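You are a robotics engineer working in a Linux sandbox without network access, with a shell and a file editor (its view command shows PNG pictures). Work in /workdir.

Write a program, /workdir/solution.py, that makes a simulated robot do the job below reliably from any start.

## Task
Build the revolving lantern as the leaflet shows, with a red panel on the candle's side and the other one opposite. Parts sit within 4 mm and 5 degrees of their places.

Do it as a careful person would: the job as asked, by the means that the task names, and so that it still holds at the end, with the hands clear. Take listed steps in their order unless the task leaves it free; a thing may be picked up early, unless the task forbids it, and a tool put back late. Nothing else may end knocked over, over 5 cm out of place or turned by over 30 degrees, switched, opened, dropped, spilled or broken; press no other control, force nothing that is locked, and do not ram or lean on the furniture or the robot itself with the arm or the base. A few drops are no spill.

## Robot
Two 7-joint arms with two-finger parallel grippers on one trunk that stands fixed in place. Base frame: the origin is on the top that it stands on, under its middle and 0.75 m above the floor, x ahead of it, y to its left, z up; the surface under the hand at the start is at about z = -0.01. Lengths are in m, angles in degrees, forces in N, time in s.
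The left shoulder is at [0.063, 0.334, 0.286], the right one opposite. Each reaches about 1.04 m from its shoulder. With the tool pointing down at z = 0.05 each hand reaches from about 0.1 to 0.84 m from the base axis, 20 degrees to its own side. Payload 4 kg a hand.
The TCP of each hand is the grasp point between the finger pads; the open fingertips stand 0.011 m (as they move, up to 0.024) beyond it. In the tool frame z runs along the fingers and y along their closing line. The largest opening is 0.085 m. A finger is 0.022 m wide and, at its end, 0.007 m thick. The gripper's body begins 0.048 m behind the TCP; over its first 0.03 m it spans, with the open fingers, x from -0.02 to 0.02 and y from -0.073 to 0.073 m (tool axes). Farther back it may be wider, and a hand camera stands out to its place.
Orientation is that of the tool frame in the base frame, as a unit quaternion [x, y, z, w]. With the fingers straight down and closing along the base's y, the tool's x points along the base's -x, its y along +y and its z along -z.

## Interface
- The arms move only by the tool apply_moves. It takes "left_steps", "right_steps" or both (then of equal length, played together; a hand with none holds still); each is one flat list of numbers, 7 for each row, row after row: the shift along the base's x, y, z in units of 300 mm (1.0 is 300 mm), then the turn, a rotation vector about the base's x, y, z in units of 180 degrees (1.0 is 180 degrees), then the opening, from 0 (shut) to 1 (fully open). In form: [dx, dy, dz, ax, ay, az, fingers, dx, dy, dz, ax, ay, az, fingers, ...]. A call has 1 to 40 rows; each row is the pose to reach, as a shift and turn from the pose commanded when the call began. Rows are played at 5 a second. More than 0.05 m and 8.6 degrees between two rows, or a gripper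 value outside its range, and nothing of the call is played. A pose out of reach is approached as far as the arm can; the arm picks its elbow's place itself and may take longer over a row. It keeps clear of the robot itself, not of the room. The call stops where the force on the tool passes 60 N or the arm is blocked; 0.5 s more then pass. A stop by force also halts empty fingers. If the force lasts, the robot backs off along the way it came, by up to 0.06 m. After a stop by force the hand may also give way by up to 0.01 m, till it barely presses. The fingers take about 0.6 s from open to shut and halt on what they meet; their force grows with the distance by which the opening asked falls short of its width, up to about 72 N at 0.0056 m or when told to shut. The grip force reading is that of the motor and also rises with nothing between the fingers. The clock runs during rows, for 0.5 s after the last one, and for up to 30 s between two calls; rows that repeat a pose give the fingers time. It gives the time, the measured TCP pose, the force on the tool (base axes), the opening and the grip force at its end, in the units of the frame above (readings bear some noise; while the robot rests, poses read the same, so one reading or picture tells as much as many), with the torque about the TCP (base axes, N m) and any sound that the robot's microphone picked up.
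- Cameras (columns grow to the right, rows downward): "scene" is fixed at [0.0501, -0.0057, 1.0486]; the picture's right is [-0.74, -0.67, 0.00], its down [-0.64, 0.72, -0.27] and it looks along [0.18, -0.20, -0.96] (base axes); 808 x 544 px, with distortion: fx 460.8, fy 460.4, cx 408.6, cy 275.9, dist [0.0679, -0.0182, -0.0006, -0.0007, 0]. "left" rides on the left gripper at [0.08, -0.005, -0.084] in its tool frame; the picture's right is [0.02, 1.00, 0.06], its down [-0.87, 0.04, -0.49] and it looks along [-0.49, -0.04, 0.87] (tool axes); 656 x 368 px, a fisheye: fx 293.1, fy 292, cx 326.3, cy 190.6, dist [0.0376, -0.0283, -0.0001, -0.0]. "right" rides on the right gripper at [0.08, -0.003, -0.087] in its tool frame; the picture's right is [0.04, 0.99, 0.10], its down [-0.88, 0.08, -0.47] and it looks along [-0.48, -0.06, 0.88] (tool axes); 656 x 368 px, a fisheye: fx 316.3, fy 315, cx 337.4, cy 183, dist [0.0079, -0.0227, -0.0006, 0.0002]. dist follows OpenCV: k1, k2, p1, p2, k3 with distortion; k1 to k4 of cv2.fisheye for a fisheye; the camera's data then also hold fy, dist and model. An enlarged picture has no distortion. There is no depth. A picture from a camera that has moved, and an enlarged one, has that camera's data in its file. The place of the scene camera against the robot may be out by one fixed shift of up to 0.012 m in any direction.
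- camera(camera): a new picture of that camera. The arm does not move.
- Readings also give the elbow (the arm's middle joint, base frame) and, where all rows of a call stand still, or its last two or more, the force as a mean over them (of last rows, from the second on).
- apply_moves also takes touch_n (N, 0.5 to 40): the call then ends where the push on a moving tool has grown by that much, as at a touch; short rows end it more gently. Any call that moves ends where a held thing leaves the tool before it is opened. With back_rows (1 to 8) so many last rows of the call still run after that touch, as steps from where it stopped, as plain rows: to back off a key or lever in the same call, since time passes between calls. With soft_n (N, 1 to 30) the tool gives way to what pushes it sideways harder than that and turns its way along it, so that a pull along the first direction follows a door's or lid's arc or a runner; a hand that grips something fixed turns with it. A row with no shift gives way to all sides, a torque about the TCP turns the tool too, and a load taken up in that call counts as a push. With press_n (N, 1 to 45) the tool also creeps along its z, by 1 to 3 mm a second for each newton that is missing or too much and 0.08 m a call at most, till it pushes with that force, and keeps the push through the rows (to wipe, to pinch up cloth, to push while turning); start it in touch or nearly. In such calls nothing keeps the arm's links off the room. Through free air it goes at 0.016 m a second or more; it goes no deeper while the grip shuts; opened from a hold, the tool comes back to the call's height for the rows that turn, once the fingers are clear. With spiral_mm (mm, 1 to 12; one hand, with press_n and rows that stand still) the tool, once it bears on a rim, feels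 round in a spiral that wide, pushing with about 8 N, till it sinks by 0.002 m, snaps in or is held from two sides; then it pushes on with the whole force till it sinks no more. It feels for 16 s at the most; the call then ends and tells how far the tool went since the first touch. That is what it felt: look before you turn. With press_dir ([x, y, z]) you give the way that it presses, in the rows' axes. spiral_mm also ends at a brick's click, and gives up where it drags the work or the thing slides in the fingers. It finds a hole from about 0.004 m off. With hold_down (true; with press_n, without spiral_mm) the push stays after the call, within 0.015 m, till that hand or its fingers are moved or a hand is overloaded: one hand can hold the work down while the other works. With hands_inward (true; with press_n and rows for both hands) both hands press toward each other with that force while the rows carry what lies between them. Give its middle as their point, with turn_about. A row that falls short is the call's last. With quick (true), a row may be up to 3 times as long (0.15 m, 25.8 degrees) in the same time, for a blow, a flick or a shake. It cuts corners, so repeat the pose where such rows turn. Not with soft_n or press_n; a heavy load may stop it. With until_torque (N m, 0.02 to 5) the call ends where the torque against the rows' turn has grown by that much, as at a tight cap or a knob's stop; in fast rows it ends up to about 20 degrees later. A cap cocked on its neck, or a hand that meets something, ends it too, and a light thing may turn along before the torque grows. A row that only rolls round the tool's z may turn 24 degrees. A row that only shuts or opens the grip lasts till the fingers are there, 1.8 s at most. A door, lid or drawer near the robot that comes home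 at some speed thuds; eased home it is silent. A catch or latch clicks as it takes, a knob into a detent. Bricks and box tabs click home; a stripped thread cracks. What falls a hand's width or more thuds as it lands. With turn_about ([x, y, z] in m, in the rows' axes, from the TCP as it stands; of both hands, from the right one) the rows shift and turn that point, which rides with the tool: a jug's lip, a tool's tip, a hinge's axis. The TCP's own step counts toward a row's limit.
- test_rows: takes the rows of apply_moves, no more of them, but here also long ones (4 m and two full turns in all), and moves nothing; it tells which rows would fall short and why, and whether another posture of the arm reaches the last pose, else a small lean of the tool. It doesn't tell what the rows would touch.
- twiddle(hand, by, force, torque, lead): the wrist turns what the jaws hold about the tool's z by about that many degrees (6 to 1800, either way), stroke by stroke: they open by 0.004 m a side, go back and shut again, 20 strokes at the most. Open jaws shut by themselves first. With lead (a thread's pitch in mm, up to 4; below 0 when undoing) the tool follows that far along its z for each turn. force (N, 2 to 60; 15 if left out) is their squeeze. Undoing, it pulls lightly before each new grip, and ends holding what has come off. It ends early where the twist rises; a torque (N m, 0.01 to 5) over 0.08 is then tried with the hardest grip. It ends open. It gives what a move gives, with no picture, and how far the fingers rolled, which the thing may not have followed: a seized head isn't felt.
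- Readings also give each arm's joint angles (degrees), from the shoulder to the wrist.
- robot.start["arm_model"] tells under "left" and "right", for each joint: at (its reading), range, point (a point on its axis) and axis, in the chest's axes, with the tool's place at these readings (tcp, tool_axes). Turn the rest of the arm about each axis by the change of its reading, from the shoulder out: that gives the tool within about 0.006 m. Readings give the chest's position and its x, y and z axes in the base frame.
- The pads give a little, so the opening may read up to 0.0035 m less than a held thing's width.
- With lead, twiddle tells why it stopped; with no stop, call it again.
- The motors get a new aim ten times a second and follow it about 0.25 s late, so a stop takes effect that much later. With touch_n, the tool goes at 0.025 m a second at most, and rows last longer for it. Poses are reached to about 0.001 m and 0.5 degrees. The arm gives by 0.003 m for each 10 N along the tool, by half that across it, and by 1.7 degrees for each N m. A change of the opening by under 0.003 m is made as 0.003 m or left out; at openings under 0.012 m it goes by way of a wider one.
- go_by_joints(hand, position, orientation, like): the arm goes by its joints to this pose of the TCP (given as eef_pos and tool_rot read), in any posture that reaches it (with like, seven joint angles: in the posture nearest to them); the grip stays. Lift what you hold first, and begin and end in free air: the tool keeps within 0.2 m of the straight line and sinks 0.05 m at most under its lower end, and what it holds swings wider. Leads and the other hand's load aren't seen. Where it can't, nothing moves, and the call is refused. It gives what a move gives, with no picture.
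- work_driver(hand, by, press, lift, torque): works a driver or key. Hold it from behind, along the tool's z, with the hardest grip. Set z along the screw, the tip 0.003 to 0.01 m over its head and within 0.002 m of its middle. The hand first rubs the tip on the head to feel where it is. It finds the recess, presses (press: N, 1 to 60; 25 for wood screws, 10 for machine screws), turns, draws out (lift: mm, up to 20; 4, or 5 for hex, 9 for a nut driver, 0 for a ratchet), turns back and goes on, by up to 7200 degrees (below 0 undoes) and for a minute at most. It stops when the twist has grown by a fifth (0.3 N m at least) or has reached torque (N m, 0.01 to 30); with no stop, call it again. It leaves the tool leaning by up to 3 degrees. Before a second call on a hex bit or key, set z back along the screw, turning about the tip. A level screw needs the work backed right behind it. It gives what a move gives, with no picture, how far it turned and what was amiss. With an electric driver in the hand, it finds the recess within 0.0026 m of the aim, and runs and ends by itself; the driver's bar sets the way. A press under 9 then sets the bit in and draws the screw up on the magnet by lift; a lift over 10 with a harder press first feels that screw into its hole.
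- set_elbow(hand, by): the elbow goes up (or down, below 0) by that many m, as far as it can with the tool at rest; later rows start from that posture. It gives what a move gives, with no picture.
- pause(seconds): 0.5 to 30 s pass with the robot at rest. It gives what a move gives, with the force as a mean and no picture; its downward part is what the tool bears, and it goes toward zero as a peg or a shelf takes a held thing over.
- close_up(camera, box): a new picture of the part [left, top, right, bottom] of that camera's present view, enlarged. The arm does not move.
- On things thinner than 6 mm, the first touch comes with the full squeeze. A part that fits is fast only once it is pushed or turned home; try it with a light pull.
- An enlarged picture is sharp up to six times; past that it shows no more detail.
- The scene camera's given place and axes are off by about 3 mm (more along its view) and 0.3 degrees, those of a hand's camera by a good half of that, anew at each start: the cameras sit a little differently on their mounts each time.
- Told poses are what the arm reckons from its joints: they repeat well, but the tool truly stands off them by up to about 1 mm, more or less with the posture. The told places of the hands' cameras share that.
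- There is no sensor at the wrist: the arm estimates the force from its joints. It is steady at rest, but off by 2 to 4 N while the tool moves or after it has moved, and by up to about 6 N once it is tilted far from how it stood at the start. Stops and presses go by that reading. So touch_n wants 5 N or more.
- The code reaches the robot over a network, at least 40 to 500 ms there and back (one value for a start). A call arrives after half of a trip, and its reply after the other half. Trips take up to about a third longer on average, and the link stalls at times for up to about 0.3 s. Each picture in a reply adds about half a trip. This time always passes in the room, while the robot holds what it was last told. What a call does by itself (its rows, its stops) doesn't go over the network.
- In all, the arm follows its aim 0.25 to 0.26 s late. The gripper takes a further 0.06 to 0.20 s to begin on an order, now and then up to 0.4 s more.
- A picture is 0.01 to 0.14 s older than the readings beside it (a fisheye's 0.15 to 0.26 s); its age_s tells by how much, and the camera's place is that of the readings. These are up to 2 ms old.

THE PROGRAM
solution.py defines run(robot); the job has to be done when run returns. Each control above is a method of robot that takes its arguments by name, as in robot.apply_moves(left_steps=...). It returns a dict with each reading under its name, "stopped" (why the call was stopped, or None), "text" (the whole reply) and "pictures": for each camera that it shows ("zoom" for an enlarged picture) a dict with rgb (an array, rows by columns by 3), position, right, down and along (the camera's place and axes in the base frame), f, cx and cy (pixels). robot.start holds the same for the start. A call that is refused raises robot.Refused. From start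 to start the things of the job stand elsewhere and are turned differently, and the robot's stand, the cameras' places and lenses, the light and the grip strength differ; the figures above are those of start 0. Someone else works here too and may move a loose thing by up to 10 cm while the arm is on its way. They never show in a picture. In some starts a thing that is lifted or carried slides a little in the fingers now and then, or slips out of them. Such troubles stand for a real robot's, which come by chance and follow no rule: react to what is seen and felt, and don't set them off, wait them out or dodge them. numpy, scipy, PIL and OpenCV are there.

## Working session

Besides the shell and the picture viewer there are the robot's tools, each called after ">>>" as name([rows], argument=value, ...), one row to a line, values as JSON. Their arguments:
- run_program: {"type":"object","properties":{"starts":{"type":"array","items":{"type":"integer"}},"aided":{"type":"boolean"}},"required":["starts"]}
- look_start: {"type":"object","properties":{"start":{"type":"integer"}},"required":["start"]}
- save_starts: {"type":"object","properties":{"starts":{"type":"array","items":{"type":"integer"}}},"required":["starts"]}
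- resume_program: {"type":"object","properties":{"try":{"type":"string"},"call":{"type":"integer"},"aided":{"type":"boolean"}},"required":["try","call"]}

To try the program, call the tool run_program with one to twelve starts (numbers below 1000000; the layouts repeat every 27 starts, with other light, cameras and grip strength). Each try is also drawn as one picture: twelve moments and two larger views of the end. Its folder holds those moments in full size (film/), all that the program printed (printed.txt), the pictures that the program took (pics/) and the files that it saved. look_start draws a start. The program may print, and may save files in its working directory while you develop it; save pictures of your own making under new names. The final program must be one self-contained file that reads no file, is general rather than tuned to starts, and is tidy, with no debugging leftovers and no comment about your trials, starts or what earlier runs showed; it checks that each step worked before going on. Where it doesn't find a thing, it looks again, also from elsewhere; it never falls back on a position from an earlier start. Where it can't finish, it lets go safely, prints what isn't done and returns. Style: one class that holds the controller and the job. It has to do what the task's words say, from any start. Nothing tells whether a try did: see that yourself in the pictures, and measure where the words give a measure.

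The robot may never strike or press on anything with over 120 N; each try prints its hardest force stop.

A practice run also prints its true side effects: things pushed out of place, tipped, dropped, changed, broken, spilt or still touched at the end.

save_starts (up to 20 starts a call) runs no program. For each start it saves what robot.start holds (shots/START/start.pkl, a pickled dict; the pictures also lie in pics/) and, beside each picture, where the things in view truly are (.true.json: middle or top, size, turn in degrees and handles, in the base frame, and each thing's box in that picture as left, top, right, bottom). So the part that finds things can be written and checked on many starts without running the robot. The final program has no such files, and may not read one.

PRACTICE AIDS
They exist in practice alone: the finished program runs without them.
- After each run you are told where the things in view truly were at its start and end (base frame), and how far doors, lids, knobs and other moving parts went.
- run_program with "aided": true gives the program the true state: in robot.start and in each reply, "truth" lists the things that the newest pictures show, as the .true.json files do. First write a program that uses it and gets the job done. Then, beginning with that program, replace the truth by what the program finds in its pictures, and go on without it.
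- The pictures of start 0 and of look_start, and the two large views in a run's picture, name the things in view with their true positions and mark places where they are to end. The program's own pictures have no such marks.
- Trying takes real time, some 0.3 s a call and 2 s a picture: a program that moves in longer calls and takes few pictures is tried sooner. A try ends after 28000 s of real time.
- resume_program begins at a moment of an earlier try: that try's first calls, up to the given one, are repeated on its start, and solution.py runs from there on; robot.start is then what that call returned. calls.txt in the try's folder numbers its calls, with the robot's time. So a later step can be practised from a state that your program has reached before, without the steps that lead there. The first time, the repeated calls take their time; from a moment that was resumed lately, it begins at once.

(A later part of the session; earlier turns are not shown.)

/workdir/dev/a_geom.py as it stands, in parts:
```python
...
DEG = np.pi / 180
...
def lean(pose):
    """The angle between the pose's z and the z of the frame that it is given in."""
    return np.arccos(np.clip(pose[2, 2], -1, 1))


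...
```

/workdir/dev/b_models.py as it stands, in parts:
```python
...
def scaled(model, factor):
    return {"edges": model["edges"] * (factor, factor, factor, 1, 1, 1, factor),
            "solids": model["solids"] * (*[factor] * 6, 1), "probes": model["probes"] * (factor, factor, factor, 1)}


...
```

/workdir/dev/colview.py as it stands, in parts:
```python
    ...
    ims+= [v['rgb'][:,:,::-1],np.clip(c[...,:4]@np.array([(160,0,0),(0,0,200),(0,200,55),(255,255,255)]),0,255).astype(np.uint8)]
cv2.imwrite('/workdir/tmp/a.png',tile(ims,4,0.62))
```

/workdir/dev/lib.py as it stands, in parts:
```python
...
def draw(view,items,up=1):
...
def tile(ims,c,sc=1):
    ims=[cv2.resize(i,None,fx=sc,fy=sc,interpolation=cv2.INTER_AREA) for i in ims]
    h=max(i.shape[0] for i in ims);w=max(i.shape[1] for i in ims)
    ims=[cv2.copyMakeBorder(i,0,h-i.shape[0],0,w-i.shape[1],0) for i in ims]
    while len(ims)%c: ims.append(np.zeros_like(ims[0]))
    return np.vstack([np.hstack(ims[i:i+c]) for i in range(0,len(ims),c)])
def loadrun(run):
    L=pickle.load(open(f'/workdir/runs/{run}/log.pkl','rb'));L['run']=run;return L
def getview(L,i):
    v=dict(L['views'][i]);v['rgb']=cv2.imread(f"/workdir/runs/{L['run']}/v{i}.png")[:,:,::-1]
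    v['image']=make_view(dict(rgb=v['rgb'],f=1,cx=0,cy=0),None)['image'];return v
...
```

```bash
cd /workdir && cat dev/c_vision.py dev/d_arm.py
```

```text
# ---------------------------------------------------------------- pictures

WORK_AREA = ((-0.2, 0.68), (-0.92, 0.8))


def camera_pose(picture):
    pose = shift(*picture["position"])
    pose[:3, :3] = Rotation.from_matrix(np.c_[picture["right"], picture["down"], picture["along"]]).as_matrix()
    return pose


def fisheye_pixels(lens, camera, points):
    """About where the points lie in the whole picture of a hand's camera."""
    local = apply(inverse(camera), points)
    angle = np.arctan2(np.hypot(local[:, 0], local[:, 1]), local[:, 2])
    return unit(local[:, :2]) * angle[:, None] * lens["f"] + (lens["cx"], lens["cy"])


def make_view(picture, camera):
    """An undistorted picture with its camera's pose."""
    image = cv2.GaussianBlur(picture["rgb"].astype(np.float32), (0, 0), 0.9)
    return {"image": image, "camera": camera, "f": picture["f"],
            "centre": np.array([picture["cx"], picture["cy"]])}


def project(view, points):
    local = apply(inverse(view["camera"]), points)
    return local[..., :2] / np.maximum(local[..., 2:], MM) * view["f"] + view["centre"]


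def in_frame(view, pixels, margin=3):
    return ((pixels > margin) & (pixels < np.array(view["image"].shape[1::-1]) - 1 - margin)).all(-1)


def hidden(points, eye, solids, shrink=0.15 * MM):
    """Which points the solids hide from the eye; all in one frame."""
    start = points[:, None] - solids[:, :3]
    ray = (eye - points)[:, None] + 1e-12
    half = solids[:, 3:6] - shrink
    ends = np.stack([(-half - start) / ray, (half - start) / ray])
    enter, leave = ends.min(0).max(-1), ends.max(0).min(-1)
    a = (ray[..., :2] ** 2).sum(-1)
    b = (ray[..., :2] * start[..., :2]).sum(-1)
    root = np.sqrt(np.maximum(b * b - a * ((start[..., :2] ** 2).sum(-1) - half[:, 0] ** 2), 0))
    is_round = solids[:, 6] > 0
    enter = np.where(is_round, np.maximum(enter, (-b - root) / a), enter)
    leave = np.where(is_round, np.minimum(leave, (-b + root) / a), leave)
    return (np.maximum(enter, 0) < np.minimum(leave, 1)).any(1)


def in_sight(points, eye, bodies):
    """Which points none of the bodies, pairs of solids and pose, hides from the eye."""
    seen = np.ones(len(points), bool)
    for solids, pose in bodies:
        back = inverse(pose)
        seen[seen] = ~hidden(apply(back, points[seen]), apply(back, eye), solids)
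    return seen


def visible_edges(model, pose, eye, bodies=()):
    """Points and directions, in the base frame, of the model's edges and outlines as the eye sees them."""
    points, along, radius = model["edges"][:, :3], model["edges"][:, 3:6], model["edges"][:, 6:7]
    to_eye = apply(inverse(pose), eye) - points
    to_eye -= (to_eye * along).sum(1, keepdims=True) * along
    sine = np.minimum(np.abs(radius) / np.linalg.norm(to_eye, axis=1, keepdims=True), 1)
    to_eye = unit(to_eye)
    points = points + np.abs(radius) * sine * to_eye + radius * np.sqrt(1 - sine ** 2) * np.cross(along, to_eye)
    points = apply(pose, points)
    seen = in_sight(points, eye, [(model["solids"], pose), *bodies])
    return points[seen], along[seen] @ pose[:3, :3].T


def edges_in_view(view, model, pose, bodies):
    """The visible edge points, with their pixels and their normals in the picture."""
    points, along = visible_edges(model, pose, view["camera"][:3, 3], bodies)
    pixels = project(view, points)
    tangent = project(view, points + 0.1 * MM * along) - pixels
    depth = apply(inverse(view["camera"]), points)[:, 2]
    keep = in_frame(view, pixels) & (np.linalg.norm(tangent, axis=1) * depth > 0.008 * MM * view["f"])
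    return points[keep], pixels[keep], unit(tangent[keep])[:, ::-1] * (1, -1)


def edge_maps(view, reach):
    """For eight directions, how near each pixel is to an edge of that direction: 1 on it, 0 at `reach` pixels."""
    if "edge_distance" not in view:
        dx = cv2.Sobel(view["image"], -1, 1, 0, scale=0.125)
        dy = cv2.Sobel(view["image"], -1, 0, 1, scale=0.125)
        xx, yy, xy = (dx * dx).sum(2), (dy * dy).sum(2), (dx * dy).sum(2)
        angle = 0.5 * np.arctan2(2 * xy, xx - yy)
        strength = np.sqrt(xx + yy)
        floor = max(2.0, 2.0 * np.percentile(strength, 40))
        crest = cv2.Canny((50 * strength * np.cos(angle)).astype(np.int16),
                          (50 * strength * np.sin(angle)).astype(np.int16),
                          50 * floor, 90 * floor, L2gradient=True) > 0
        view["edge_distance"] = np.stack([
            cv2.distanceTransform((~(crest & (np.abs(np.cos(angle - k * np.pi / 8)) > 0.94))).astype(np.uint8),
                                  cv2.DIST_L2, 3) for k in range(8)])
    return np.maximum(1 - view["edge_distance"] / reach, 0)


def slide(view, model, poses, bodies, radius, axes=((1, 0, 0), (0, 1, 0)), keep=3):
    """Shifts each pose over a grid along two axes; gives those whose edges lie best on the picture's."""
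    pixel = np.linalg.norm(apply(poses[0], bounds(model).mean(0)) - view["camera"][:3, 3]) / view["f"]
    pitch = max(1.5 * pixel, radius / 14)
    maps = edge_maps(view, 1.5 + 1.2 * pitch / pixel)
    ticks = pitch * np.arange(-np.ceil(radius / pitch), np.ceil(radius / pitch) + 1)
    offsets = np.array(list(itertools.product(ticks, ticks))) @ np.array(axes, float)
    found = []
    for pose in poses:
        points, _, normals = edges_in_view(view, model, pose, bodies)
        if len(points) < 10:
            continue
        some = np.linspace(0, len(points) - 1, min(len(points), 200)).astype(int)
        direction = np.rint(np.arctan2(normals[some, 1], normals[some, 0]) * 8 / np.pi).astype(int) % 8
        pixels = project(view, points[some] + offsets[:, None])
        inside = in_frame(view, pixels, 1)
        column, row = np.moveaxis(np.rint(pixels).astype(int) * inside[..., None], -1, 0)
        score = (maps[direction, row, column] * inside).mean(1).reshape(len(ticks), -1).astype(np.float32)
        for i in np.flatnonzero(score == cv2.dilate(score, np.ones((3, 3)))):
            found.append((score.flat[i], shift(*offsets[i]) @ pose))
    return [pose for _, pose in sorted(found, key=lambda pair: -pair[0])[:keep]]


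def edge_offsets(view, pixels, normals, reach):
    """For each edge point, the way along its normal to the likeliest edge of the picture, and a weight."""
    across = np.arange(-np.ceil(reach) - 2, np.ceil(reach) + 3)
    at = pixels[:, None] + across[:, None] * normals[:, None]
    profiles = np.stack([cv2.remap(view["image"], (at + aside * normals[:, None, ::-1] * (1, -1)).astype(np.float32),
                                   None, cv2.INTER_LINEAR, borderMode=cv2.BORDER_REPLICATE) for aside in (-1.5, 0, 1.5)])
    slope = np.linalg.norm((profiles[:, :, 2:] - profiles[:, :, :-2]).mean(0), axis=2) / 2
    before, here, after = slope[:, :-2], slope[:, 1:-1], slope[:, 2:]
    askew = np.linalg.norm(profiles[2] - profiles[0], axis=2)[:, 2:-2] / 3 / (here + 0.5)
    places = across[2:-2] + 0.5 * (after - before) / np.maximum(2 * here - before - after, 1e-6)
    crest = ((here >= before) & (here > after) & (here > 1.5)) * ramp(askew, 0.55, 0.3)
    merit = crest * np.sqrt(np.minimum(here, 25)) * np.exp(-1.5 * (across[2:-2] / reach) ** 2)
    best = np.arange(len(pixels)), merit.argmax(1)
    return np.where(crest[best], places[best], 0), crest[best] * ramp(here[best], 1.0, 5.0)


def fit(view, model, pose, bodies, spread, expected=None, reach=5.0):
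    """Fits the model's edges to the picture's, starting from `pose`.

    `spread` is how far shift (3), turn (3) and size (1) may be off the `expected` pose, as standard
    deviations or as a covariance. Gives the pose, the size against the model's, and the share of
    edge points that lie on an edge of the picture.
    """
    expected = pose if expected is None else expected
    spread = np.asarray(spread, float)
    stiffness = np.linalg.inv((np.diag(spread ** 2) if spread.ndim == 1 else spread) + 1e-12 * np.eye(7))
    axes, size, share = view["camera"][:3, :3], 1.0, 0.0
    for span in (*np.geomspace(max(reach, 2.5), 2.5, 4), 2.0, 2.0):
        points, pixels, normals = edges_in_view(view, scaled(model, size), pose, bodies)
        if len(points) < 10:
            return pose, size, 0.0
        offset, weight = edge_offsets(view, pixels, normals, span)
        local = apply(inverse(view["camera"]), points)
        push = np.c_[normals, -(normals * local[:, :2]).sum(1) / local[:, 2]] @ axes.T * view["f"] / local[:, 2:]
        arm = points - pose[:3, 3]
        jacobian = np.c_[push, np.cross(arm, push), (arm * push).sum(1)]
        drift = np.r_[step_between(expected, pose), np.log(size)]
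        step = np.zeros(7)
        for width in np.geomspace(span / 2, max(span / 6, 0.5), 5):
            trust = 0.5 * weight / (1 + ((offset - jacobian @ step) / width) ** 2) ** 2
            step = np.linalg.solve(jacobian.T @ (trust[:, None] * jacobian) + stiffness,
                                   jacobian.T @ (trust * offset) - stiffness @ drift)
        pose, size = nudged(pose, step[:6]), size * np.exp(step[6])
        share = np.mean(np.minimum(2 * weight, 1) * ramp(np.abs(offset - jacobian @ step), 1.6, 0.6))
    return pose, size, share


def match(view, model, poses, bodies, spread, radius, axes=((1, 0, 0), (0, 1, 0))):
    """The best fit within `radius` of one of the poses; the first of them is the expected one."""
    starts = [poses[0], *slide(view, model, poses, bodies, radius, axes)]
    return max((fit(view, model, start, bodies, spread, poses[0]) for start in starts), key=lambda result: result[2])


def colour_maps(view):
    """How much each pixel looks like TABLE, WARM, RED, GOLD and WHITE."""
    if "colours" not in view:
        red, green, blue = np.moveaxis(view["image"] + 3, -1, 0)
        warmth = np.log(2 * red / (green + blue))
        warmth -= np.median(warmth[warmth <= max(-0.12, np.percentile(warmth, 20))])
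        redness = (red - green) / np.maximum(red - np.minimum(green, blue), 1)
        lustre = red / cv2.medianBlur(np.minimum(red, 255).astype(np.uint8), 61)
        view["colours"] = [ramp(warmth, 0.26, 0.14), ramp(warmth, 0.25, 0.4),
                           ramp(warmth, 0.35, 0.55) * ramp(redness, 0.53, 0.68),
                           ramp(warmth, 0.28, 0.42) * ramp(redness, 0.7, 0.55),
                           ramp(lustre, 1.15, 1.4) * ramp(np.minimum(green, blue) / red, 0.68, 0.78)]
    return view["colours"]


def colour_peaks(view, model, stances, keep=3, pitch=4 * MM):
    """Shifts each stance over the work area; gives (score, pose) where the model's colours match best."""
    cells = np.dstack(np.meshgrid(*(np.arange(low, high, pitch) for low, high in WORK_AREA), [0.0], indexing="ij"))
    best, chosen, levels = np.zeros(cells.shape[:2], np.float32), np.zeros(cells.shape[:2], int), {}
    for index, stance in enumerate(stances):
        sums = np.zeros((2, *best.shape), np.float32)
        steps = np.rint(apply(stance, model["probes"][:, :3]) / pitch).astype(int)
        for (i, j, k), colour in zip(steps, model["probes"][:, 3].astype(int)):
            if (k, colour) not in levels:
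                pixels = project(view, cells + (0, 0, k * pitch)).astype(np.float32)
                levels[k, colour] = cv2.remap(colour_maps(view)[colour], pixels, None, cv2.INTER_LINEAR, borderValue=0.5)
            sums[min(colour, 1)] += np.roll(levels[k, colour], (-i, -j), (0, 1))
        score = sums.prod(0) / np.bincount(model["probes"][:, 3] != TABLE).prod()
        chosen[score > best] = index
        best = np.maximum(best, score)
    peaks = []
    for _ in range(keep):
        cell = np.unravel_index(cv2.blur(best, (3, 3)).argmax(), best.shape)
        peaks.append((best[cell], shift(*cells[cell]) @ stances[chosen[cell]]))
        best[np.linalg.norm(cells - cells[cell], axis=2) < 0.025] = 0
    return peaks


# ---------------------------------------------------------------- the arms

SIDES = {"left": 1, "right": -1}
SHOULDERS = {hand: np.array([0.06, 0.33 * side, 0.286]) for hand, side in SIDES.items()}
UPPER_ARM, FOREARM, WRIST = 0.4208, 0.3144, 0.3095
JOINT_SIGNS = {"left": np.array([-1, 1, 1, 1, 1, 1, 1]), "right": np.array([1, 1, -1, 1, -1, 1, -1])}
JOINT_RANGE = np.array([(-175, -126, -175, 12, -175, -117, -175), (175, 126, 175, 145, 175, 117, 175)]) * DEG
FULL_OPENING = 0.085
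DOWN = turn("y", np.pi)
SIGHT_LINE = turn("y", -15 * DEG)       # in the tool frame, the middle of what the fingers leave free to see

# The arms' columns and the camera mast; and the back of the table, where the leaflet leans.
STAND = (make_model([np.zeros((0, 7))], [
    *(cylinder(radius, low, 340, 60, y) for y in (330, -330) for radius, low in ((58, 0), (74, 220))),
    box(85, 52, 0, 135, -20), box(85, 30, 0, 300, -70), box(185, 35, 0, 1000, -220)])["solids"], np.eye(4))
BACK = (make_model([np.zeros((0, 7))], [box(300, 900, 0, top, 300 + 400 + 0.7 * top) for top in range(60, 301, 40)])["solids"],
        np.eye(4))


def posture(hand, tool):
    """The joint angles for a tool pose, with the elbow straight up."""
    wrist = tool[:3, 3] - WRIST * tool[:3, 2] - SHOULDERS[hand]
    span = np.linalg.norm(wrist)
    bend = np.arccos(np.clip((span ** 2 - UPPER_ARM ** 2 - FOREARM ** 2) / (2 * UPPER_ARM * FOREARM), -1, 1))
    swing = np.arctan2(wrist[1], wrist[0])
    stoop = np.arccos(wrist[2] / span) - np.arctan2(FOREARM * np.sin(bend), UPPER_ARM + FOREARM * np.cos(bend))
    rest = (turn("z", swing) @ turn("y", stoop + bend)).T @ tool @ turn("z", np.pi)
    return np.array([swing, stoop, 0, bend, np.arctan2(rest[1, 2], rest[0, 2]), lean(rest),
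                     np.arctan2(rest[2, 1], -rest[2, 0])])


def links(hand, joints):
    """The poses of elbow, wrist and tool for these joint angles."""
    turns = [turn(axis, angle) for axis, angle in zip("zyzyzyz", joints)]
    elbow = shift(*SHOULDERS[hand]) @ turns[0] @ turns[1] @ turns[2] @ shift(z=UPPER_ARM)
    wrist = elbow @ turns[3] @ shift(z=FOREARM)
    return elbow, wrist, wrist @ turns[4] @ turns[5] @ turns[6] @ turn("z", np.pi) @ shift(z=WRIST)


def strain(hand, tool):
    """0 for a pose that the arm takes with ease, more near the ends of its joints, infinite out of reach."""
    joints = posture(hand, tool)
    margin = np.minimum(joints - JOINT_RANGE[0], JOINT_RANGE[1] - joints)
    return np.inf if margin.min() < 2.5 * DEG else (ramp(margin, np.array([40, 20, 20, 14, 40, 14, 40]) * DEG, 0) ** 2).sum()


def fingertips(opening):
    """How far the fingertips stand beyond the TCP."""
    return (24 - 13 * (opening / FULL_OPENING) ** 2.3) * MM


def finger_solids(opening):
    """What the fingers hide from the hand's camera, in the tool frame."""
    half, tip = opening / 2 / MM, fingertips(opening) / MM
    return make_model([np.zeros((0, 7))], [
        *(box(11.5, 4, tip - 38, tip, y=side * (half + 4)) for side in (1, -1)),
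        *(box(8, 4, tip - 38, tip - 5, y=side * (half + 10)) for side in (1, -1)),
        *(box(19, 22, tip - 90, tip - 36, y=side * (half + 22)) for side in (1, -1))])["solids"]


def arm_balls(hand, tool, opening):
    """Balls (x, y, z, radius) that stand for the gripper and its arm."""
    half, tip = opening / 2 / MM, fingertips(opening) / MM
    finger = [(x, half + 4, tip - 3.5 - 7.5 * k, 4) for x in (-7.5, 0, 7.5) for k in range(5)]
    finger += [(0, half + 7, tip - z, 6.5) for z in (14, 23, 32)] + [(0, 16, -64, 18), (60, 22, -156, 28)]
    finger += [(x, y, z, 12) for x in (-7, 7) for y, z in
               (*np.linspace((half + 10, tip - 46), (49 + 0.28 * half, -64), 4), (46, -82))]
    body = [(81, 0, -101, 23), (-45, 0, -104, 21), *((0, 0, -z, 44) for z in range(115, 320, 40))]
    balls = np.vstack([finger, np.array(finger) * (1, -1, 1, 1), body]) * MM
    elbow, wrist, _ = links(hand, posture(hand, tool))
    limbs = np.vstack([np.linspace(wrist[:3, 3], elbow[:3, 3], 7), np.linspace(elbow[:3, 3], SHOULDERS[hand], 9)[1:6]])
    return np.vstack([np.c_[apply(tool, balls[:, :3]), balls[:, 3]], np.c_[limbs, np.full(len(limbs), 0.058)]])


def clearance(balls, bodies):
    """The least distance between the balls and the bodies; below 0 where they overlap."""
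    least = np.inf
    for solids, pose in bodies:
        away = np.abs(apply(inverse(pose), balls[:, :3])[:, None] - solids[:, :3])
        is_round = solids[:, 6] > 0
        away[:, is_round, 0], away[:, is_round, 1] = np.hypot(away[:, is_round, 0], away[:, is_round, 1]), 0
        away -= solids[:, 3:6]
        distance = np.linalg.norm(np.maximum(away, 0), axis=2) + np.minimum(away.max(2), 0)
        least = min(least, (distance - balls[:, 3:]).min())
    return least


def gap(balls, others):
    return (np.linalg.norm(balls[:, None, :3] - others[:, :3], axis=2) - balls[:, 3:] - others[:, 3]).min()


def grips(kind, size):
    """The tool poses, in a part's frame, in which it can be held, each with a cost.

    The tool may lean about the fingers' closing line, which brings near and far places into reach.
    """
    handling = HANDLING[kind]
    for tilt in np.array([0, 12, -12, 24, -24, 36, -36, 46, -46, 54, -54]) * DEG:
        aside = 10 * MM * np.sin(tilt)
        height = handling.pad_end * size + (11 * MM - abs(aside)) * abs(np.sin(tilt))
        grip = shift(z=height) @ DOWN @ turn("y", tilt) @ shift(aside, 0, -fingertips(handling.width * size))
        yield 3 * tilt ** 2, grip
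        if kind == "panel" and tilt:
            yield 3 * tilt ** 2 + 1, shift(np.sign(tilt) * 17 * MM) @ grip
        if kind == "crown":
            yield from ((3 * tilt ** 2, turn("z", yaw * DEG) @ grip) for yaw in (30, 60))
```

```bash
cd /workdir && cat dev/debug.py dev/lib.py mk.sh; cat dev/plantest.py
```

```text
# ======== development wrapper
import pickle,time,traceback,inspect
np.set_printoptions(precision=1,suppress=True,linewidth=200)
_LOG=dict(views=[],fits=[],calls=[]);_F=open('log.txt','w');_B=[None];_T0=time.time()
def _say(*a):
    print(f"{_B[0].readings['time_s']:6.1f}",*a,file=_F,flush=True)
class _Robot:
    def __init__(s,r): s.r=r;s.start=r.start;s.Refused=r.Refused;s.last=None
    def __getattr__(s,n):
        def f(**kw):
            r=getattr(s.r,n)(**kw);s.last=r;s.kw=kw;_LOG['calls'].append(n)
            if r.get('stopped'): _say('  STOP',n,r['stopped'])
            x=[l for l in r['text'].split('\n') if not l.startswith(('left','right','time_s','chest'))]
            if x and n not in('close_up','camera'): _say('  TEXT',' / '.join(x)[:300])
            return r
        return f
_match=match;_fit=fit;_depth=[0]
def _rec(fn,view,model,p0,a,k,res):
    who=inspect.stack()[2];tag=who.function;nm=who.frame.f_locals.get('name','')
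    _LOG['fits'].append(dict(view=view['id'],tag=tag,name=nm,fn=fn,model=model,args=a,kw=k,res=res,p0=p0))
    if tag not in('locate','measure_base'):
        d=step_between(p0,res[0]);_say(f"   fit#{len(_LOG['fits'])-1} v{view['id']} {tag} {nm} share {res[2]:.2f} size {res[1]:.3f} d",d[:3]*1000,d[3:]/DEG)
def match(view,model,*a,**k):
    _depth[0]+=1;res=_match(view,model,*a,**k);_depth[0]-=1;_rec('match',view,model,a[0][0],a,k,res);return res
def fit(view,model,*a,**k):
    res=_fit(view,model,*a,**k)
    if not _depth[0]: _rec('fit',view,model,a[0],a,k,res)
    return res
def _fmt(v):
    if isinstance(v,np.ndarray) and v.shape==(4,4): return f'<{v[0,3]*1000:.1f} {v[1,3]*1000:.1f} {v[2,3]*1000:.1f} y{heading(v)/DEG:.1f} t{np.degrees(np.arcsin(v[2,0])):.1f}>'
    if isinstance(v,(float,np.floating)): return f'{v:.4f}'
    if isinstance(v,(str,int,bool,np.bool_)) or v is None: return str(v)
    return '.'
def _wrap(n):
    g=getattr(LanternBuilder,n)
    def f(self,*a,**k):
        if n=='build_in':
            pickle.dump({k:v for k,v in self.__dict__.items() if k not in('robot','readings')},open(f"state_{len(_LOG['calls'])}.pkl",'wb'))
            _say('=====',a[0],'call',len(_LOG['calls']),'real',round(time.time()-_T0))
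        try: r=g(self,*a,**k)
        except RuntimeError as e: _say(' !',n,e);raise
        x=''
        if n in('set_fingers','feel_down'): x=f"w {self.readings[a[0]+'_gripper_width']} g {self.readings[a[0]+'_gripper_force']} F {self.readings[a[0]+'_force']} e {step_between(self.aim[a[0]],self.tool(a[0]))*([1000]*3+[57.3]*3)}"
        if n=='swing': x=f"q {self.readings[a[0]+'_joint angles']}"
        if n=='locate' and r: x=_fmt(self.where(a[0]))
        if n=='measure_base': x=f'size {self.size:.4f} table {self.table:.4f} '+_fmt(self.where('base'))
        _say(' ',n,*map(_fmt,a),'->',_fmt(r),x);return r
    setattr(LanternBuilder,n,f)
for _n in 'build_in swing set_fingers feel_down locate measure_base rack_follows grasp insert draw_out calibrate find_dropped'.split():
    if hasattr(LanternBuilder,_n): _wrap(_n)
_snap=LanternBuilder.snap
def _snap2(self,hand,points):
    v=_snap(self,hand,points);v['id']=len(_LOG['views']);r=self.robot.last
    cv2.imwrite(f"v{v['id']}.png",r['pictures']['zoom']['rgb'][:,:,::-1])
    _LOG['views'].append(dict({k:x for k,x in v.items() if k!='image'},truth=r.get('truth'),box=self.robot.kw['box'],told=camera_pose(r['pictures']['zoom']),t=self.readings['time_s'],points=points[::10],size=self.size,table=self.table))
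    return v
LanternBuilder.snap=_snap2
def run(robot):
    B=_B[0]=LanternBuilder(_Robot(robot))
    try: MAIN(B)
    except Exception: print(traceback.format_exc()[-700:]);_say(traceback.format_exc())
    _LOG['lens']={h:{k:v for k,v in p.items() if k!='rgb'} for h,p in B.lens.items()};_LOG['mount']=B.mount;_LOG['told']=B.told_mount
    pickle.dump(_LOG,open('log.pkl','wb'));print('real',round(time.time()-_T0),'cpu',round(time.process_time()))
import pickle,json,glob,os,sys,time
for _f in sorted(glob.glob('/workdir/dev/[a-z]_*.py')): exec(compile(open(_f).read(),_f,'exec'))
np.set_printoptions(precision=3,suppress=True,linewidth=170)
def campose(p):
    C=np.eye(4);C[:3,:3]=Rotation.from_matrix(np.array([p['right'],p['down'],p['along']]).T).as_matrix();C[:3,3]=p['position'];return C
def loadx(run,name):
    p=pickle.load(open(f'/workdir/runs/{run}/log.pkl','rb'))[name]
    p['rgb']=cv2.imread(f'/workdir/runs/{run}/{name}.png')[:,:,::-1]
    v=make_view(p,campose(p));v['raw']=p;v['rgb']=p['rgb'];return v
def draw(view,items,up=1):
    im=cv2.resize(np.ascontiguousarray(view['rgb'][:,:,::-1]),None,fx=up,fy=up,interpolation=cv2.INTER_CUBIC)
    for model,pose,bodies in items:
        pts,px,n=edges_in_view(view,model,pose,bodies)
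        if not len(px): continue
        o,w=edge_offsets(view,px,n,2.0)
        for p,oo,ww in zip(px,o,w):
            cv2.circle(im,tuple(np.rint(((p+0.5)*up-0.5)*8).astype(int)),9,(0,255,0) if abs(oo)<1.1 and ww>0.25 else (255,0,255),-1,cv2.LINE_AA,3)
    return im
def rectify(view,plane,x0,x1,y0,y1,res):
    xs=np.arange(x0,x1,res);ys=np.arange(y1,y0,-res)
    X,Y=np.meshgrid(xs,ys)
    px=project(view,apply(plane,np.dstack([X,Y,0*X])*MM))
    return cv2.remap(np.ascontiguousarray(view['rgb'][:,:,::-1]),px.astype(np.float32),None,cv2.INTER_CUBIC)
def scan(view,pose,k,a,b,thr=2.5):
    "edge places along the line a->b (nominal mm)"
    a=np.array(a,float);b=np.array(b,float)
    n=int(np.linalg.norm(np.diff(project(view,apply(pose,np.array([a,b])*MM*k)),axis=0))*4)
    P=a+(b-a)*np.linspace(0,1,n)[:,None];px=project(view,apply(pose,P*MM*k));t=unit(px[-1]-px[0])[::-1]*(1,-1)
    pr=np.mean([cv2.remap(view['image'],(px+s*t)[None].astype(np.float32),None,cv2.INTER_LINEAR)[0] for s in range(-3,4)],0)
    from scipy.ndimage import gaussian_filter1d as g
    s=np.linalg.norm(g(pr,2.5,axis=0,order=1),axis=1)*4;ax=np.argmax(abs(b-a))
    return ' '.join(f'{P[i,ax]:.2f}({s[i]:.0f})' for i in range(1,n-1) if s[i]>thr and s[i]>=s[i-1] and s[i]>s[i+1])
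def tile(ims,c,sc=1):
    ims=[cv2.resize(i,None,fx=sc,fy=sc,interpolation=cv2.INTER_AREA) for i in ims]
    h=max(i.shape[0] for i in ims);w=max(i.shape[1] for i in ims)
    ims=[cv2.copyMakeBorder(i,0,h-i.shape[0],0,w-i.shape[1],0) for i in ims]
    while len(ims)%c: ims.append(np.zeros_like(ims[0]))
    return np.vstack([np.hstack(ims[i:i+c]) for i in range(0,len(ims),c)])
def loadrun(run):
    L=pickle.load(open(f'/workdir/runs/{run}/log.pkl','rb'));L['run']=run;return L
def getview(L,i):
    v=dict(L['views'][i]);v['rgb']=cv2.imread(f"/workdir/runs/{L['run']}/v{i}.png")[:,:,::-1]
    v['image']=make_view(dict(rgb=v['rgb'],f=1,cx=0,cy=0),None)['image'];return v
TN={'base':'lantern base','post rack':'post rack','panel rack':'panel rack','crown':'lantern crown','drum':'fish drum','candle':'short candle'}
def blank():
    return LanternBuilder(SimpleNamespace(start=pickle.load(open('/workdir/shots/0/start.pkl','rb'))))
#!/bin/bash
# usage: mk.sh final | mk.sh 'python body of MAIN(B)'
cd /workdir; cat dev/[a-z]_*.py > solution.py
if [ "$1" != final ]; then cat dev/debug.py >> solution.py; printf 'def MAIN(B):\n%s\n' "${1:-    B.run()}" >> solution.py; fi
python3 -m py_compile solution.py
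exec(open('/workdir/dev/lib.py').read())
def from_truth(k,jit=0,rng=None):
    st=pickle.load(open(f'/workdir/shots/{k}/start.pkl','rb'))
    B=LanternBuilder(SimpleNamespace(start=st))
    T=[]
    for f in glob.glob(f'/workdir/shots/{k}/pics/*.true.json'):
        for t in json.load(open(f))['things']:
            if not any(u['name']==t['name'] and u['centre']==t['centre'] for u in T): T.append(t)
    g=lambda n:[t for t in T if t['name']==n]
    b=g('lantern base')[0];B.size=b['size'][0]/0.15;B.table=b['foot_top_z'][0]
    for n,tn,dy in(('base','lantern base',-90),('post rack','post rack',0),('panel rack','panel rack',0),('crown','lantern crown',0),('drum','fish drum',0),('candle','short candle',0)):
        if g(tn): t=g(tn)[0];B.note(n,n,None,shift(*t['centre'][:2],B.table)@turn('z',(t['yaw']+dy)*DEG))
    if 'post rack' not in B.things:
        P=np.array(sorted([t['centre'] for t in g('lantern post')+g('spindle')],key=lambda c:c[1]));d=P[-1]-P[0];print('derived from',len(P))
        B.note('post rack','post rack',None,shift(*P.mean(0)[:2],B.table)@turn('z',np.arctan2(d[1],d[0])))
    if 'panel rack' not in B.things:
        P=g('red panel')+g('yellow panel');print('panels derived from',len(P))
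        if P: B.note('panel rack','panel rack',None,shift(*np.mean([t['centre'] for t in P],0)[:2],B.table)@turn('z',P[0]['yaw']*DEG))
    rack=B.where('post rack');seats=sorted(B.rack_seats('post rack'),key=lambda s:-(rack@s)[1,3])
    sp=g('spindle');i=int(np.argmin([np.linalg.norm((rack@s)[:2,3]-sp[0]['centre'][:2]) for s in seats])) if sp else 2
    B.note('spindle','spindle','post rack',seats.pop(i))
    for n,s in enumerate(seats,1): B.note(f'post {n}','post','post rack',s)
    if 'panel rack' in B.things:
        for n,s in zip(('red panel 1','yellow panel 1','yellow panel 2','red panel 2'),B.rack_seats('panel rack')): B.note(n,'panel','panel rack',s)
    return B
if __name__=='__main__':
  for k in (map(int,sys.argv[1:]) if sys.argv[1:] else range(14)):
    B=from_truth(k);out=[];t0=time.time()
    for name,seat in B.steps():
        if name not in B.things: out.append('?');continue
        try:
            pl=B.plan_grips(name,B.where('base')@seat);c,h,G=pl[0]
            out.append(f'{name[:2]}:{h[0]}{np.degrees(np.arcsin(G[2,0])):.0f}/{c:.1f}')
            if name=='post 4':
                h,G,br=B.plan_bracing(name,pl);out.append(f'[{h[0]}{np.degrees(np.arcsin(G[2,0])):.0f}]')
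        except RuntimeError as e: out.append('FAIL '+str(e))
        B.note(name,B.things[name].kind,'base',seat)
    print(k,' '.join(out),round(time.time()-t0))
```

```bash
cd /workdir && sed -n 283,372p dev/e_job.py; ls runs/015_start1
```

```text
            hand, tools = self.viewpoint([spot @ turn("y", slant * DEG) @ turn("z", roll * DEG)
                                          for slant in slants for roll in rolls], [distance])
            if hand:
                self.travel(hand, tools[0])
                return [self.snap(hand, apply(spot, rectangle(330, 210, 0, pitch=100)[:, :3] * MM))]
        return []

    def loose_model(self, name):
        """The model to search for; a rack is taken to be full until it has been seen."""
        if name in self.things:
            return self.whole(name)
        model = self.model(name)
        for seat in self.rack_seats(name):
            model = joined(model, self.model(name.split()[0]), seat)
        return model

    def rack_seats(self, name):
        return {"post rack": [self.seat(x, 0, DECK) for x in range(-100, 101, 50)],
                "panel rack": [self.seat(0, y, 4) for y in range(-60, 61, 40)]}.get(name, [])

    def locate(self, name, views):
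        """Looks for a thing that stands on the table, anywhere in these pictures; tells whether it is there."""
        model, turns = self.loose_model(name), LOOSE_TURNS[name]
        stances = [shift(z=self.table) @ turn("z", yaw * DEG) for yaw in range(0, max(turns, 1), 6)]
        peaks = [(*peak, view) for view in views for peak in colour_peaks(view, model, stances)]
        spread = [0.02, 0.02, 0, 0, 0, 0.2 * bool(turns), 0.005 if "base" in self.things else 0.05]
        sizes = (1,) if "base" in self.things else (0.95, 1, 1.05)
        found = []
        for colour, pose, view in sorted(peaks, key=lambda peak: -peak[0])[:5]:
            poses = [pose @ turn("z", yaw * DEG) for yaw in ((0, 3, -3, 6, -6, 9, -9, 12, -12) if turns else (0,))]
            for size in sizes if colour > 0.55 else ():
                pose, _, share = match(view, scaled(model, size), poses, [view["fingers"]], spread, 0.02)
                found.append((share * colour, pose))
        merit, pose = max(found, key=lambda pair: pair[0], default=(0, None))
        if merit > 0.42:
            self.note(name, name, None, pose)
        return merit > 0.42

    def search(self, name, views=()):
        """Finds a loose thing: in the pictures at hand, else from above its last place, else from all round."""
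        spots = [self.where(name)[:2, 3], *SURVEY] if name in self.things else []
        if not (self.locate(name, views) or any(self.locate(name, self.overview(*spot)) for spot in (*spots, *SECOND_SURVEY))):
            raise LookupError(f"the {name} is nowhere to be seen")

    def refit(self, view, name, radius):
        """Updates the pose of a loose thing that should be within `radius` of its place; tells whether it is."""
        spread = [radius / 2, radius / 2, 0.7 * MM, 0.2 * DEG, 0.2 * DEG, 5 * radius * bool(LOOSE_TURNS[name]), 0.004]
        poses = [self.where(name) @ turn("z", yaw * spread[5]) for yaw in ((0, 0.5, -0.5) if spread[5] else (0,))]
        pose, _, share = match(view, self.whole(name), poses, self.screens(view["hand"], name), spread, radius)
        if share > GOOD_SHARE:
            self.things[name].pose = shift(*pose[:2, 3], self.table) @ turn("z", heading(pose))
        return share > GOOD_SHARE

    def inspect(self, name, slants, distances):
        """Close pictures of a loose thing, from a slant toward its y axis and from each of the distances."""
        middle = self.where(name) @ shift(z=0.04)
        hand, tools = self.viewpoint([middle @ turn("x", slant * DEG) @ turn("z", roll * DEG)
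                                      for slant in slants for roll in range(0, 360, 30)], distances)
        if not hand:
            raise RuntimeError(f"no hand gets a view of the {name}")
        self.travel(hand, tools[0])
        views = []
        for tool in tools:
            self.go(hand, tool)
            views.append(self.snap(hand, apply(self.where(name), 1.1 * bounds(self.loose_model(name)))))
        return views

    def measure_base(self):
        """Finds the cup's side, and from two distances the size of the parts and the height of the table."""
        spread, rows, eyes = [0.01, 0.01, 0, 0.3 * DEG, 0.3 * DEG, 0.1, 0.05], [], []
        for view in self.inspect("base", (0, 12, -12, 24, -24), (0.47, 0.28)):
            fits = []
            for quarter, size in itertools.product(range(4), (0.96, 1.04)):
                pose = self.where("base") @ turn("z", quarter * np.pi / 2)
                pose, factor, share = match(view, scaled(MODELS["base"], size), [pose], [view["fingers"]], spread, 0.012)
                fits.append((share, size * factor, pose))
            share, size, pose = max(fits, key=lambda result: result[0])
            if share < GOOD_SHARE:
                raise RuntimeError("the base is not where it was")
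            eyes.append(view["camera"][:3, 3])
            rows.append(np.c_[np.eye(3), (eyes[-1] - pose[:3, 3]) / size])
        solution, misfit = np.linalg.lstsq(np.vstack(rows), np.concatenate(eyes), rcond=None)[:2]
        if misfit.sum() > (3 * MM) ** 2:
            raise RuntimeError("the two pictures of the base do not agree")
        self.table, self.size = solution[2:]
        self.things["base"].pose = shift(*solution[:3]) @ turn("z", heading(pose))

    def read_post_rack(self):
        """Tells the spindle from the posts; they are numbered from the robot's left to its right."""
        view, = self.inspect("post rack", (22, -22, 10, -10), (0.36,))
calls.txt
film
film.png
log.pkl
log.txt
pics
printed.txt
solution.py
state_33.pkl
v0.png
v1.png
v10.png
v11.png
v12.png
v13.png
v2.png
v3.png
v4.png
v5.png
v6.png
v7.png
v8.png
v9.png
```

```bash
cd /workdir && grep -v swing runs/015_start1/log.txt | cut -c1-220 | tail -45
```

```text
 102.8    fit#56 v9 read_post_rack  share 0.41 size 1.000 d [-0.   0.6  0. ] [ 1.   0.1 -0. ]
 102.8    fit#57 v9 read_post_rack  share 0.45 size 1.000 d [ 0.3 -0.5 -0. ] [-0.7 -0.3  0. ]
 102.8    fit#58 v9 read_post_rack  share 0.66 size 1.000 d [ 0.8  0.5 -0. ] [ 0.6  0.6 -0. ]
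 102.8   locate crown . -> True <366.6 -390.6 10.3 y22.1 t0.0>
 102.8   locate drum . -> True <353.5 205.9 10.3 y0.0 t0.0>
 102.8   locate candle . -> True <158.3 247.9 10.3 y-0.0 t-0.0>
 102.8 ===== candle call 33 real 83
 109.9   set_fingers right 0.0291 -> None w 0.0297 g 0.0 F [-0.3, 0.4, 0.5] e [-0.1  0.1  0.1  0.   0.2  0.1]
 123.0    fit#71 v10 refit candle share 0.64 size 1.001 d [-1.8  1.4  0.1] [ 0. -0. -0.]
 130.1    fit#72 v11 refit candle share 0.77 size 0.994 d [-1.   1.5 -1.1] [-0.1 -0.  -0. ]
 136.1   feel_down right <154.0 245.1 49.2 y75.0 t24.0> -> -0.0001 w 0.0297 g 0.1 F [-0.3, 1.4, 3.0] e [ 0.4  0.1 -0.1 -0.2  0.1  0.2]
 138.1   set_fingers right 0.0000 -> None w 0.0 g 68.7 F [-0.2, 0.5, 2.3] e [ 0.4  0.8  2.   0.  -0.   0.2]
 138.1  ! grasp the fingers did not shut on the candle as they should
 140.2   set_fingers right 0.0160 -> None w 0.0161 g 0.7 F [-0.7, 0.7, 4.3] e [-0.2  0.   1.8  0.1  0.1  0.2]
 144.6   set_fingers right 0.0291 -> None w 0.0287 g 0.5 F [-0.9, -0.4, 2.3] e [-0.2  0.   0.3  0.2  0.2  0.2]
 158.7    fit#73 v12 refit candle share 0.17 size 1.000 d [ -7.6 -14.9  -0.1] [ 0. -0. -0.]
 158.7   locate candle . -> False 
 171.1   locate candle . -> True <-47.3 -43.6 10.3 y0.0 t0.0>
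 171.1  ! grasp the candle was not where it had been
 171.1  ! build_in no hand can carry the candle to its place
 171.1 Traceback (most recent call last):
  File "solution.py", line 1231, in run
    try: MAIN(B)
         ~~~~^^^
  File "solution.py", line 1242, in MAIN
    else: B.build_in(name,seat)
          ~~~~~~~~~~^^^^^^^^^^^
  File "solution.py", line 1211, in f
    try: r=g(self,*a,**k)
           ~^^^^^^^^^^^^^
  File "solution.py", line 1144, in build_in
    self.persist(carry, remedy)
    ~~~~~~~~~~~~^^^^^^^^^^^^^^^
  File "solution.py", line 1126, in persist
    return action()
  File "solution.py", line 1136, in carry
    hand = holder if holder in HANDS else self.take(name, self.where("base") @ seat)
                                          ~~~~~~~~~^^^^^^^^^^^^^^^^^^^^^^^^^^^^^^^^^
  File "solution.py", line 1090, in take
    source, plans = self.things[name], self.plan_grips(name, goal)
                                       ~~~~~~~~~~~~~~~^^^^^^^^^^^^
  File "solution.py", line 675, in plan_grips
    raise RuntimeError(f"no hand can carry the {name} to its place")
RuntimeError: no hand can carry the candle to its place
```

```bash
cd /workdir && for s in 1 4 9; do echo == $s; grep -E "calibrate|measure_base|locate" runs/015_start$s/log.txt | cut -c1-200; done; python3 - <<'E'
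exec(open('/workdir/dev/lib.py').read())
for s in (1,4,9):
    L=loadrun(f'015_start{s}')
    for v in L['views']:
        t=[t for t in (v['truth'] or []) if t['name']=='lantern base'] if isinstance(v['truth'],list) else None
        if t: print(s,t[0]);break
    else: print(type(L['views'][3]['truth']),str(L['views'][3]['truth'])[:300])
    for i,f in enumerate(L['fits']):
        if f['tag']=='measure_base' and f['res'][2]>0.5: print(i,f['view'],f['res'][0][:3,3]*1000,round(f['res'][1]*f['model']['solids'][0,3]/.075,4),round(f['res'][2],2),L['views'][f['view']]['camera'][:3,3], lean(f['res'][0])/DEG)
E
```

```text
== 1
   7.1    fit#0 v0 calibrate  share 0.90 size 1.000 d [-0.5  1.7  3. ] [-0.  0. -0.]
   7.1   calibrate left -> True 
  15.0    fit#1 v1 calibrate  share 0.94 size 1.000 d [-0.1 -1.   3.3] [0. 0. 0.]
  15.0   calibrate right -> True 
  62.2   locate base . -> True <206.8 -19.1 -6.0 y7.1 t-0.0>
  76.0   measure_base -> None size 0.9372 table 0.0103 <203.8 -19.4 10.3 y-82.8 t0.0>
  76.0   locate panel rack . -> True <336.5 -189.3 10.3 y94.2 t0.0>
  87.8   locate panel rack . -> True <345.3 -190.2 10.3 y94.3 t0.0>
  87.8   locate post rack . -> True <234.7 286.3 10.3 y93.5 t0.0>
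 102.8   locate post rack . -> True <241.1 283.7 10.3 y93.5 t-0.0>
 102.8   locate crown . -> True <366.6 -390.6 10.3 y22.1 t0.0>
 102.8   locate drum . -> True <353.5 205.9 10.3 y0.0 t0.0>
 102.8   locate candle . -> True <158.3 247.9 10.3 y-0.0 t-0.0>
 158.7   locate candle . -> False 
 171.1   locate candle . -> True <-47.3 -43.6 10.3 y0.0 t0.0>
== 4
   6.6    fit#0 v0 calibrate  share 0.91 size 1.000 d [-0.7  2.3  1.3] [0. 0. 0.]
   6.6   calibrate left -> True 
  18.4    fit#1 v1 calibrate  share 0.71 size 1.000 d [-1.2  0.5  0.9] [-0. -0.  0.]
  18.4   calibrate right -> True 
  58.1   locate base . -> True <320.0 -162.3 -6.0 y75.3 t0.0>
  67.2   measure_base -> None size 1.0539 table -0.0089 <319.0 -162.1 -8.9 y165.1 t0.0>
  67.2   locate panel rack . -> True <343.5 -374.8 -8.9 y68.5 t0.0>
  76.4   locate panel rack . -> True <344.0 -374.0 -8.9 y68.5 t-0.0>
  76.4   locate post rack . -> True <213.0 79.0 -8.9 y82.0 t-0.0>
  84.3   locate post rack . -> True <211.9 80.0 -8.9 y81.9 t0.0>
  84.3   locate crown . -> True <371.5 -619.7 -8.9 y8.4 t0.0>
  84.3   locate drum . -> True <346.7 255.3 -8.9 y0.0 t-0.0>
  84.3   locate candle . -> True <274.3 339.4 -8.9 y-0.0 t0.0>
== 9
  12.1    fit#0 v0 calibrate  share 0.99 size 1.000 d [0.1 2.6 0.3] [0. 0. 0.]
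  12.1   calibrate left -> True 
  18.6    fit#1 v1 calibrate  share 0.91 size 1.000 d [-1.8  1.1  2.3] [0. 0. 0.]
  18.6   calibrate right -> True 
  58.5   locate base . -> True <191.3 93.7 -6.0 y67.2 t-0.0>
  69.1   measure_base -> None size 1.0557 table -0.0067 <190.8 95.0 -6.7 y157.3 t0.0>
  69.1   locate panel rack . -> True <287.2 -120.3 -6.7 y80.8 t-0.0>
  76.2   locate panel rack . -> True <287.4 -118.6 -6.7 y80.7 t0.0>
  76.2   locate post rack . -> True <234.7 348.7 -6.7 y83.5 t-0.0>
  89.7   locate post rack . -> True <234.7 348.9 -6.7 y83.6 t0.0>
  89.7   locate crown . -> True <305.8 -419.3 -6.7 y62.9 t0.0>
  89.7   locate drum . -> True <356.2 295.4 -6.7 y0.0 t-0.0>
  89.7   locate candle . -> True <385.9 240.4 -6.7 y-0.0 t-0.0>
1 {'name': 'lantern base', 'centre': [0.205, -0.021, 0.012], 'size': [0.149, 0.149, 0.038], 'yaw': 97.0, 'tilt': 0, 'foot_top_z': [-0.007, 0.031]}
27 7 [204.726 -20.121  -6.   ] 0.9864 0.77 [ 0.207 -0.019  0.32 ] 0.022359241205806443
29 7 [204.726 -20.12   -6.   ] 0.9864 0.77 [ 0.207 -0.019  0.32 ] 0.021895732851701273
31 7 [204.726 -20.12   -6.   ] 0.9864 0.77 [ 0.207 -0.019  0.32 ] 0.024261850980586874
4 {'name': 'lantern base', 'centre': [0.319, -0.163, 0.011], 'size': [0.158, 0.158, 0.04], 'yaw': -105.0, 'tilt': 0, 'foot_top_z': [-0.009, 0.031]}
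18 6 [ 318.87  -161.783   -6.   ] 1.0479 0.77 [ 0.32  -0.162  0.504] 0.04425331690508676
20 6 [ 318.869 -161.783   -6.   ] 1.0479 0.89 [ 0.32  -0.162  0.504] 0.052718861041158395
22 6 [ 318.87  -161.783   -6.   ] 1.0479 0.77 [ 0.32  -0.162  0.504] 0.04474824055553901
24 6 [ 318.87  -161.783   -6.   ] 1.0479 0.76 [ 0.32  -0.162  0.504] 0.04434442826335561
26 7 [ 319.053 -162.466   -6.   ] 1.0444 0.77 [ 0.32  -0.162  0.317] 0.09378482966784953
28 7 [ 319.055 -162.467   -6.   ] 1.0444 0.9 [ 0.32  -0.162  0.317] 0.09227832084693398
30 7 [ 319.053 -162.467   -6.   ] 1.0444 0.77 [ 0.32  -0.162  0.317] 0.09273624828402921
32 7 [ 319.053 -162.466   -6.   ] 1.0444 0.77 [ 0.32  -0.162  0.317] 0.09352770824630029
9 {'name': 'lantern base', 'centre': [0.192, 0.094, 0.014], 'size': [0.159, 0.159, 0.04], 'yaw': -113.0, 'tilt': 0, 'foot_top_z': [-0.006, 0.034]}
18 6 [190.619  95.191  -6.   ] 1.0542 0.77 [0.191 0.094 0.503] 0.10105657655772608
20 6 [190.617  95.189  -6.   ] 1.0542 0.87 [0.191 0.094 0.503] 0.07590860981880328
22 6 [190.619  95.191  -6.   ] 1.0542 0.77 [0.191 0.094 0.503] 0.10060340661912509
24 6 [190.619  95.191  -6.   ] 1.0542 0.77 [0.191 0.094 0.503] 0.10127331357921558
26 7 [190.919  94.888  -6.   ] 1.0534 0.76 [0.192 0.094 0.315] 0.14382451140585925
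28 7 [190.919  94.886  -6.   ] 1.0534 0.86 [0.192 0.094 0.315] 0.10937983053396132
30 7 [190.918  94.888  -6.   ] 1.0534 0.76 [0.192 0.094 0.315] 0.14584312374658942
32 7 [190.919  94.888  -6.   ] 1.0534 0.76 [0.192 0.094 0.315] 0.1473084888573233
```

```bash
cd /workdir && cat > dev/show.py <<'E'
# usage: show.py run fit,fit,... [cols] [scale]
exec(open('/workdir/dev/lib.py').read())
L=loadrun(sys.argv[1]);ims=[]
for a in sys.argv[2].split(','):
    if a[0]=='v': v=getview(L,int(a[1:]));im=draw(v,[])
    else:
        fs=[L['fits'][int(i)] for i in a.split('+')];v=getview(L,fs[0]['view'])
        im=draw(v,[(scaled(f['model'],f['res'][1]),f['res'][0],f['args'][1]) for f in fs])
    cv2.putText(im,a,(5,22),0,0.7,(0,255,255),2);ims.append(im)
cv2.imwrite('/workdir/tmp/a.png',tile(ims,int(sys.argv[3]) if sys.argv[3:] else min(len(ims),2),float(sys.argv[4]) if sys.argv[4:] else 1))
E
python3 - <<'E'
exec(open('/workdir/dev/lib.py').read())
L=loadrun(f'015_start1')
for i,f in enumerate(L['fits']):
    if f['tag']=='measure_base': print(i,f['view'],f['res'][0][:3,3]*1000,round(f['res'][1]*f['model']['solids'][0,3]/.075,4),round(f['res'][2],2),L['views'][f['view']]['camera'][:3,3], lean(f['res'][0])/DEG)
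E
python3 dev/show.py 015_start1 24,27
```

```text
17 6 [202.671 -18.635  -6.   ] 0.9682 0.45 [ 0.207 -0.019  0.504] 0.01617381425386967
18 6 [208.448 -23.098  -6.   ] 1.0334 0.38 [ 0.207 -0.019  0.504] 0.003693457259683942
19 6 [202.673 -18.636  -6.   ] 0.9682 0.38 [ 0.207 -0.019  0.504] 0.022302441166609913
20 6 [200.426 -25.238  -6.   ] 1.0473 0.36 [ 0.207 -0.019  0.504] 0.009029336203471223
21 6 [202.675 -18.636  -6.   ] 0.9682 0.37 [ 0.207 -0.019  0.504] 0.024136773763870766
22 6 [200.416 -25.25   -6.   ] 1.0475 0.36 [ 0.207 -0.019  0.504] 0.007535081174239443
23 6 [202.678 -18.638  -6.   ] 0.9682 0.38 [ 0.207 -0.019  0.504] 0.02312397116337696
24 6 [200.429 -25.233  -6.   ] 1.0473 0.36 [ 0.207 -0.019  0.504] 0.00770683647245492
25 7 [202.757 -18.581  -6.   ] 0.9646 0.42 [ 0.207 -0.019  0.32 ] 0.04043570036313042
26 7 [201.239 -24.622  -6.   ] 1.0358 0.39 [ 0.207 -0.019  0.32 ] 0.027576674935044437
27 7 [204.726 -20.121  -6.   ] 0.9864 0.77 [ 0.207 -0.019  0.32 ] 0.022359241205806443
28 7 [200.151 -16.567  -6.   ] 1.0365 0.36 [ 0.207 -0.019  0.32 ] 0.020799190181161133
29 7 [204.726 -20.12   -6.   ] 0.9864 0.77 [ 0.207 -0.019  0.32 ] 0.021895732851701273
30 7 [200.158 -16.574  -6.   ] 1.0365 0.36 [ 0.207 -0.019  0.32 ] 0.020331153648161966
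31 7 [204.726 -20.12   -6.   ] 0.9864 0.77 [ 0.207 -0.019  0.32 ] 0.024261850980586874
32 7 [200.144 -16.562  -6.   ] 1.0366 0.36 [ 0.207 -0.019  0.32 ] 0.01950610739724083
```

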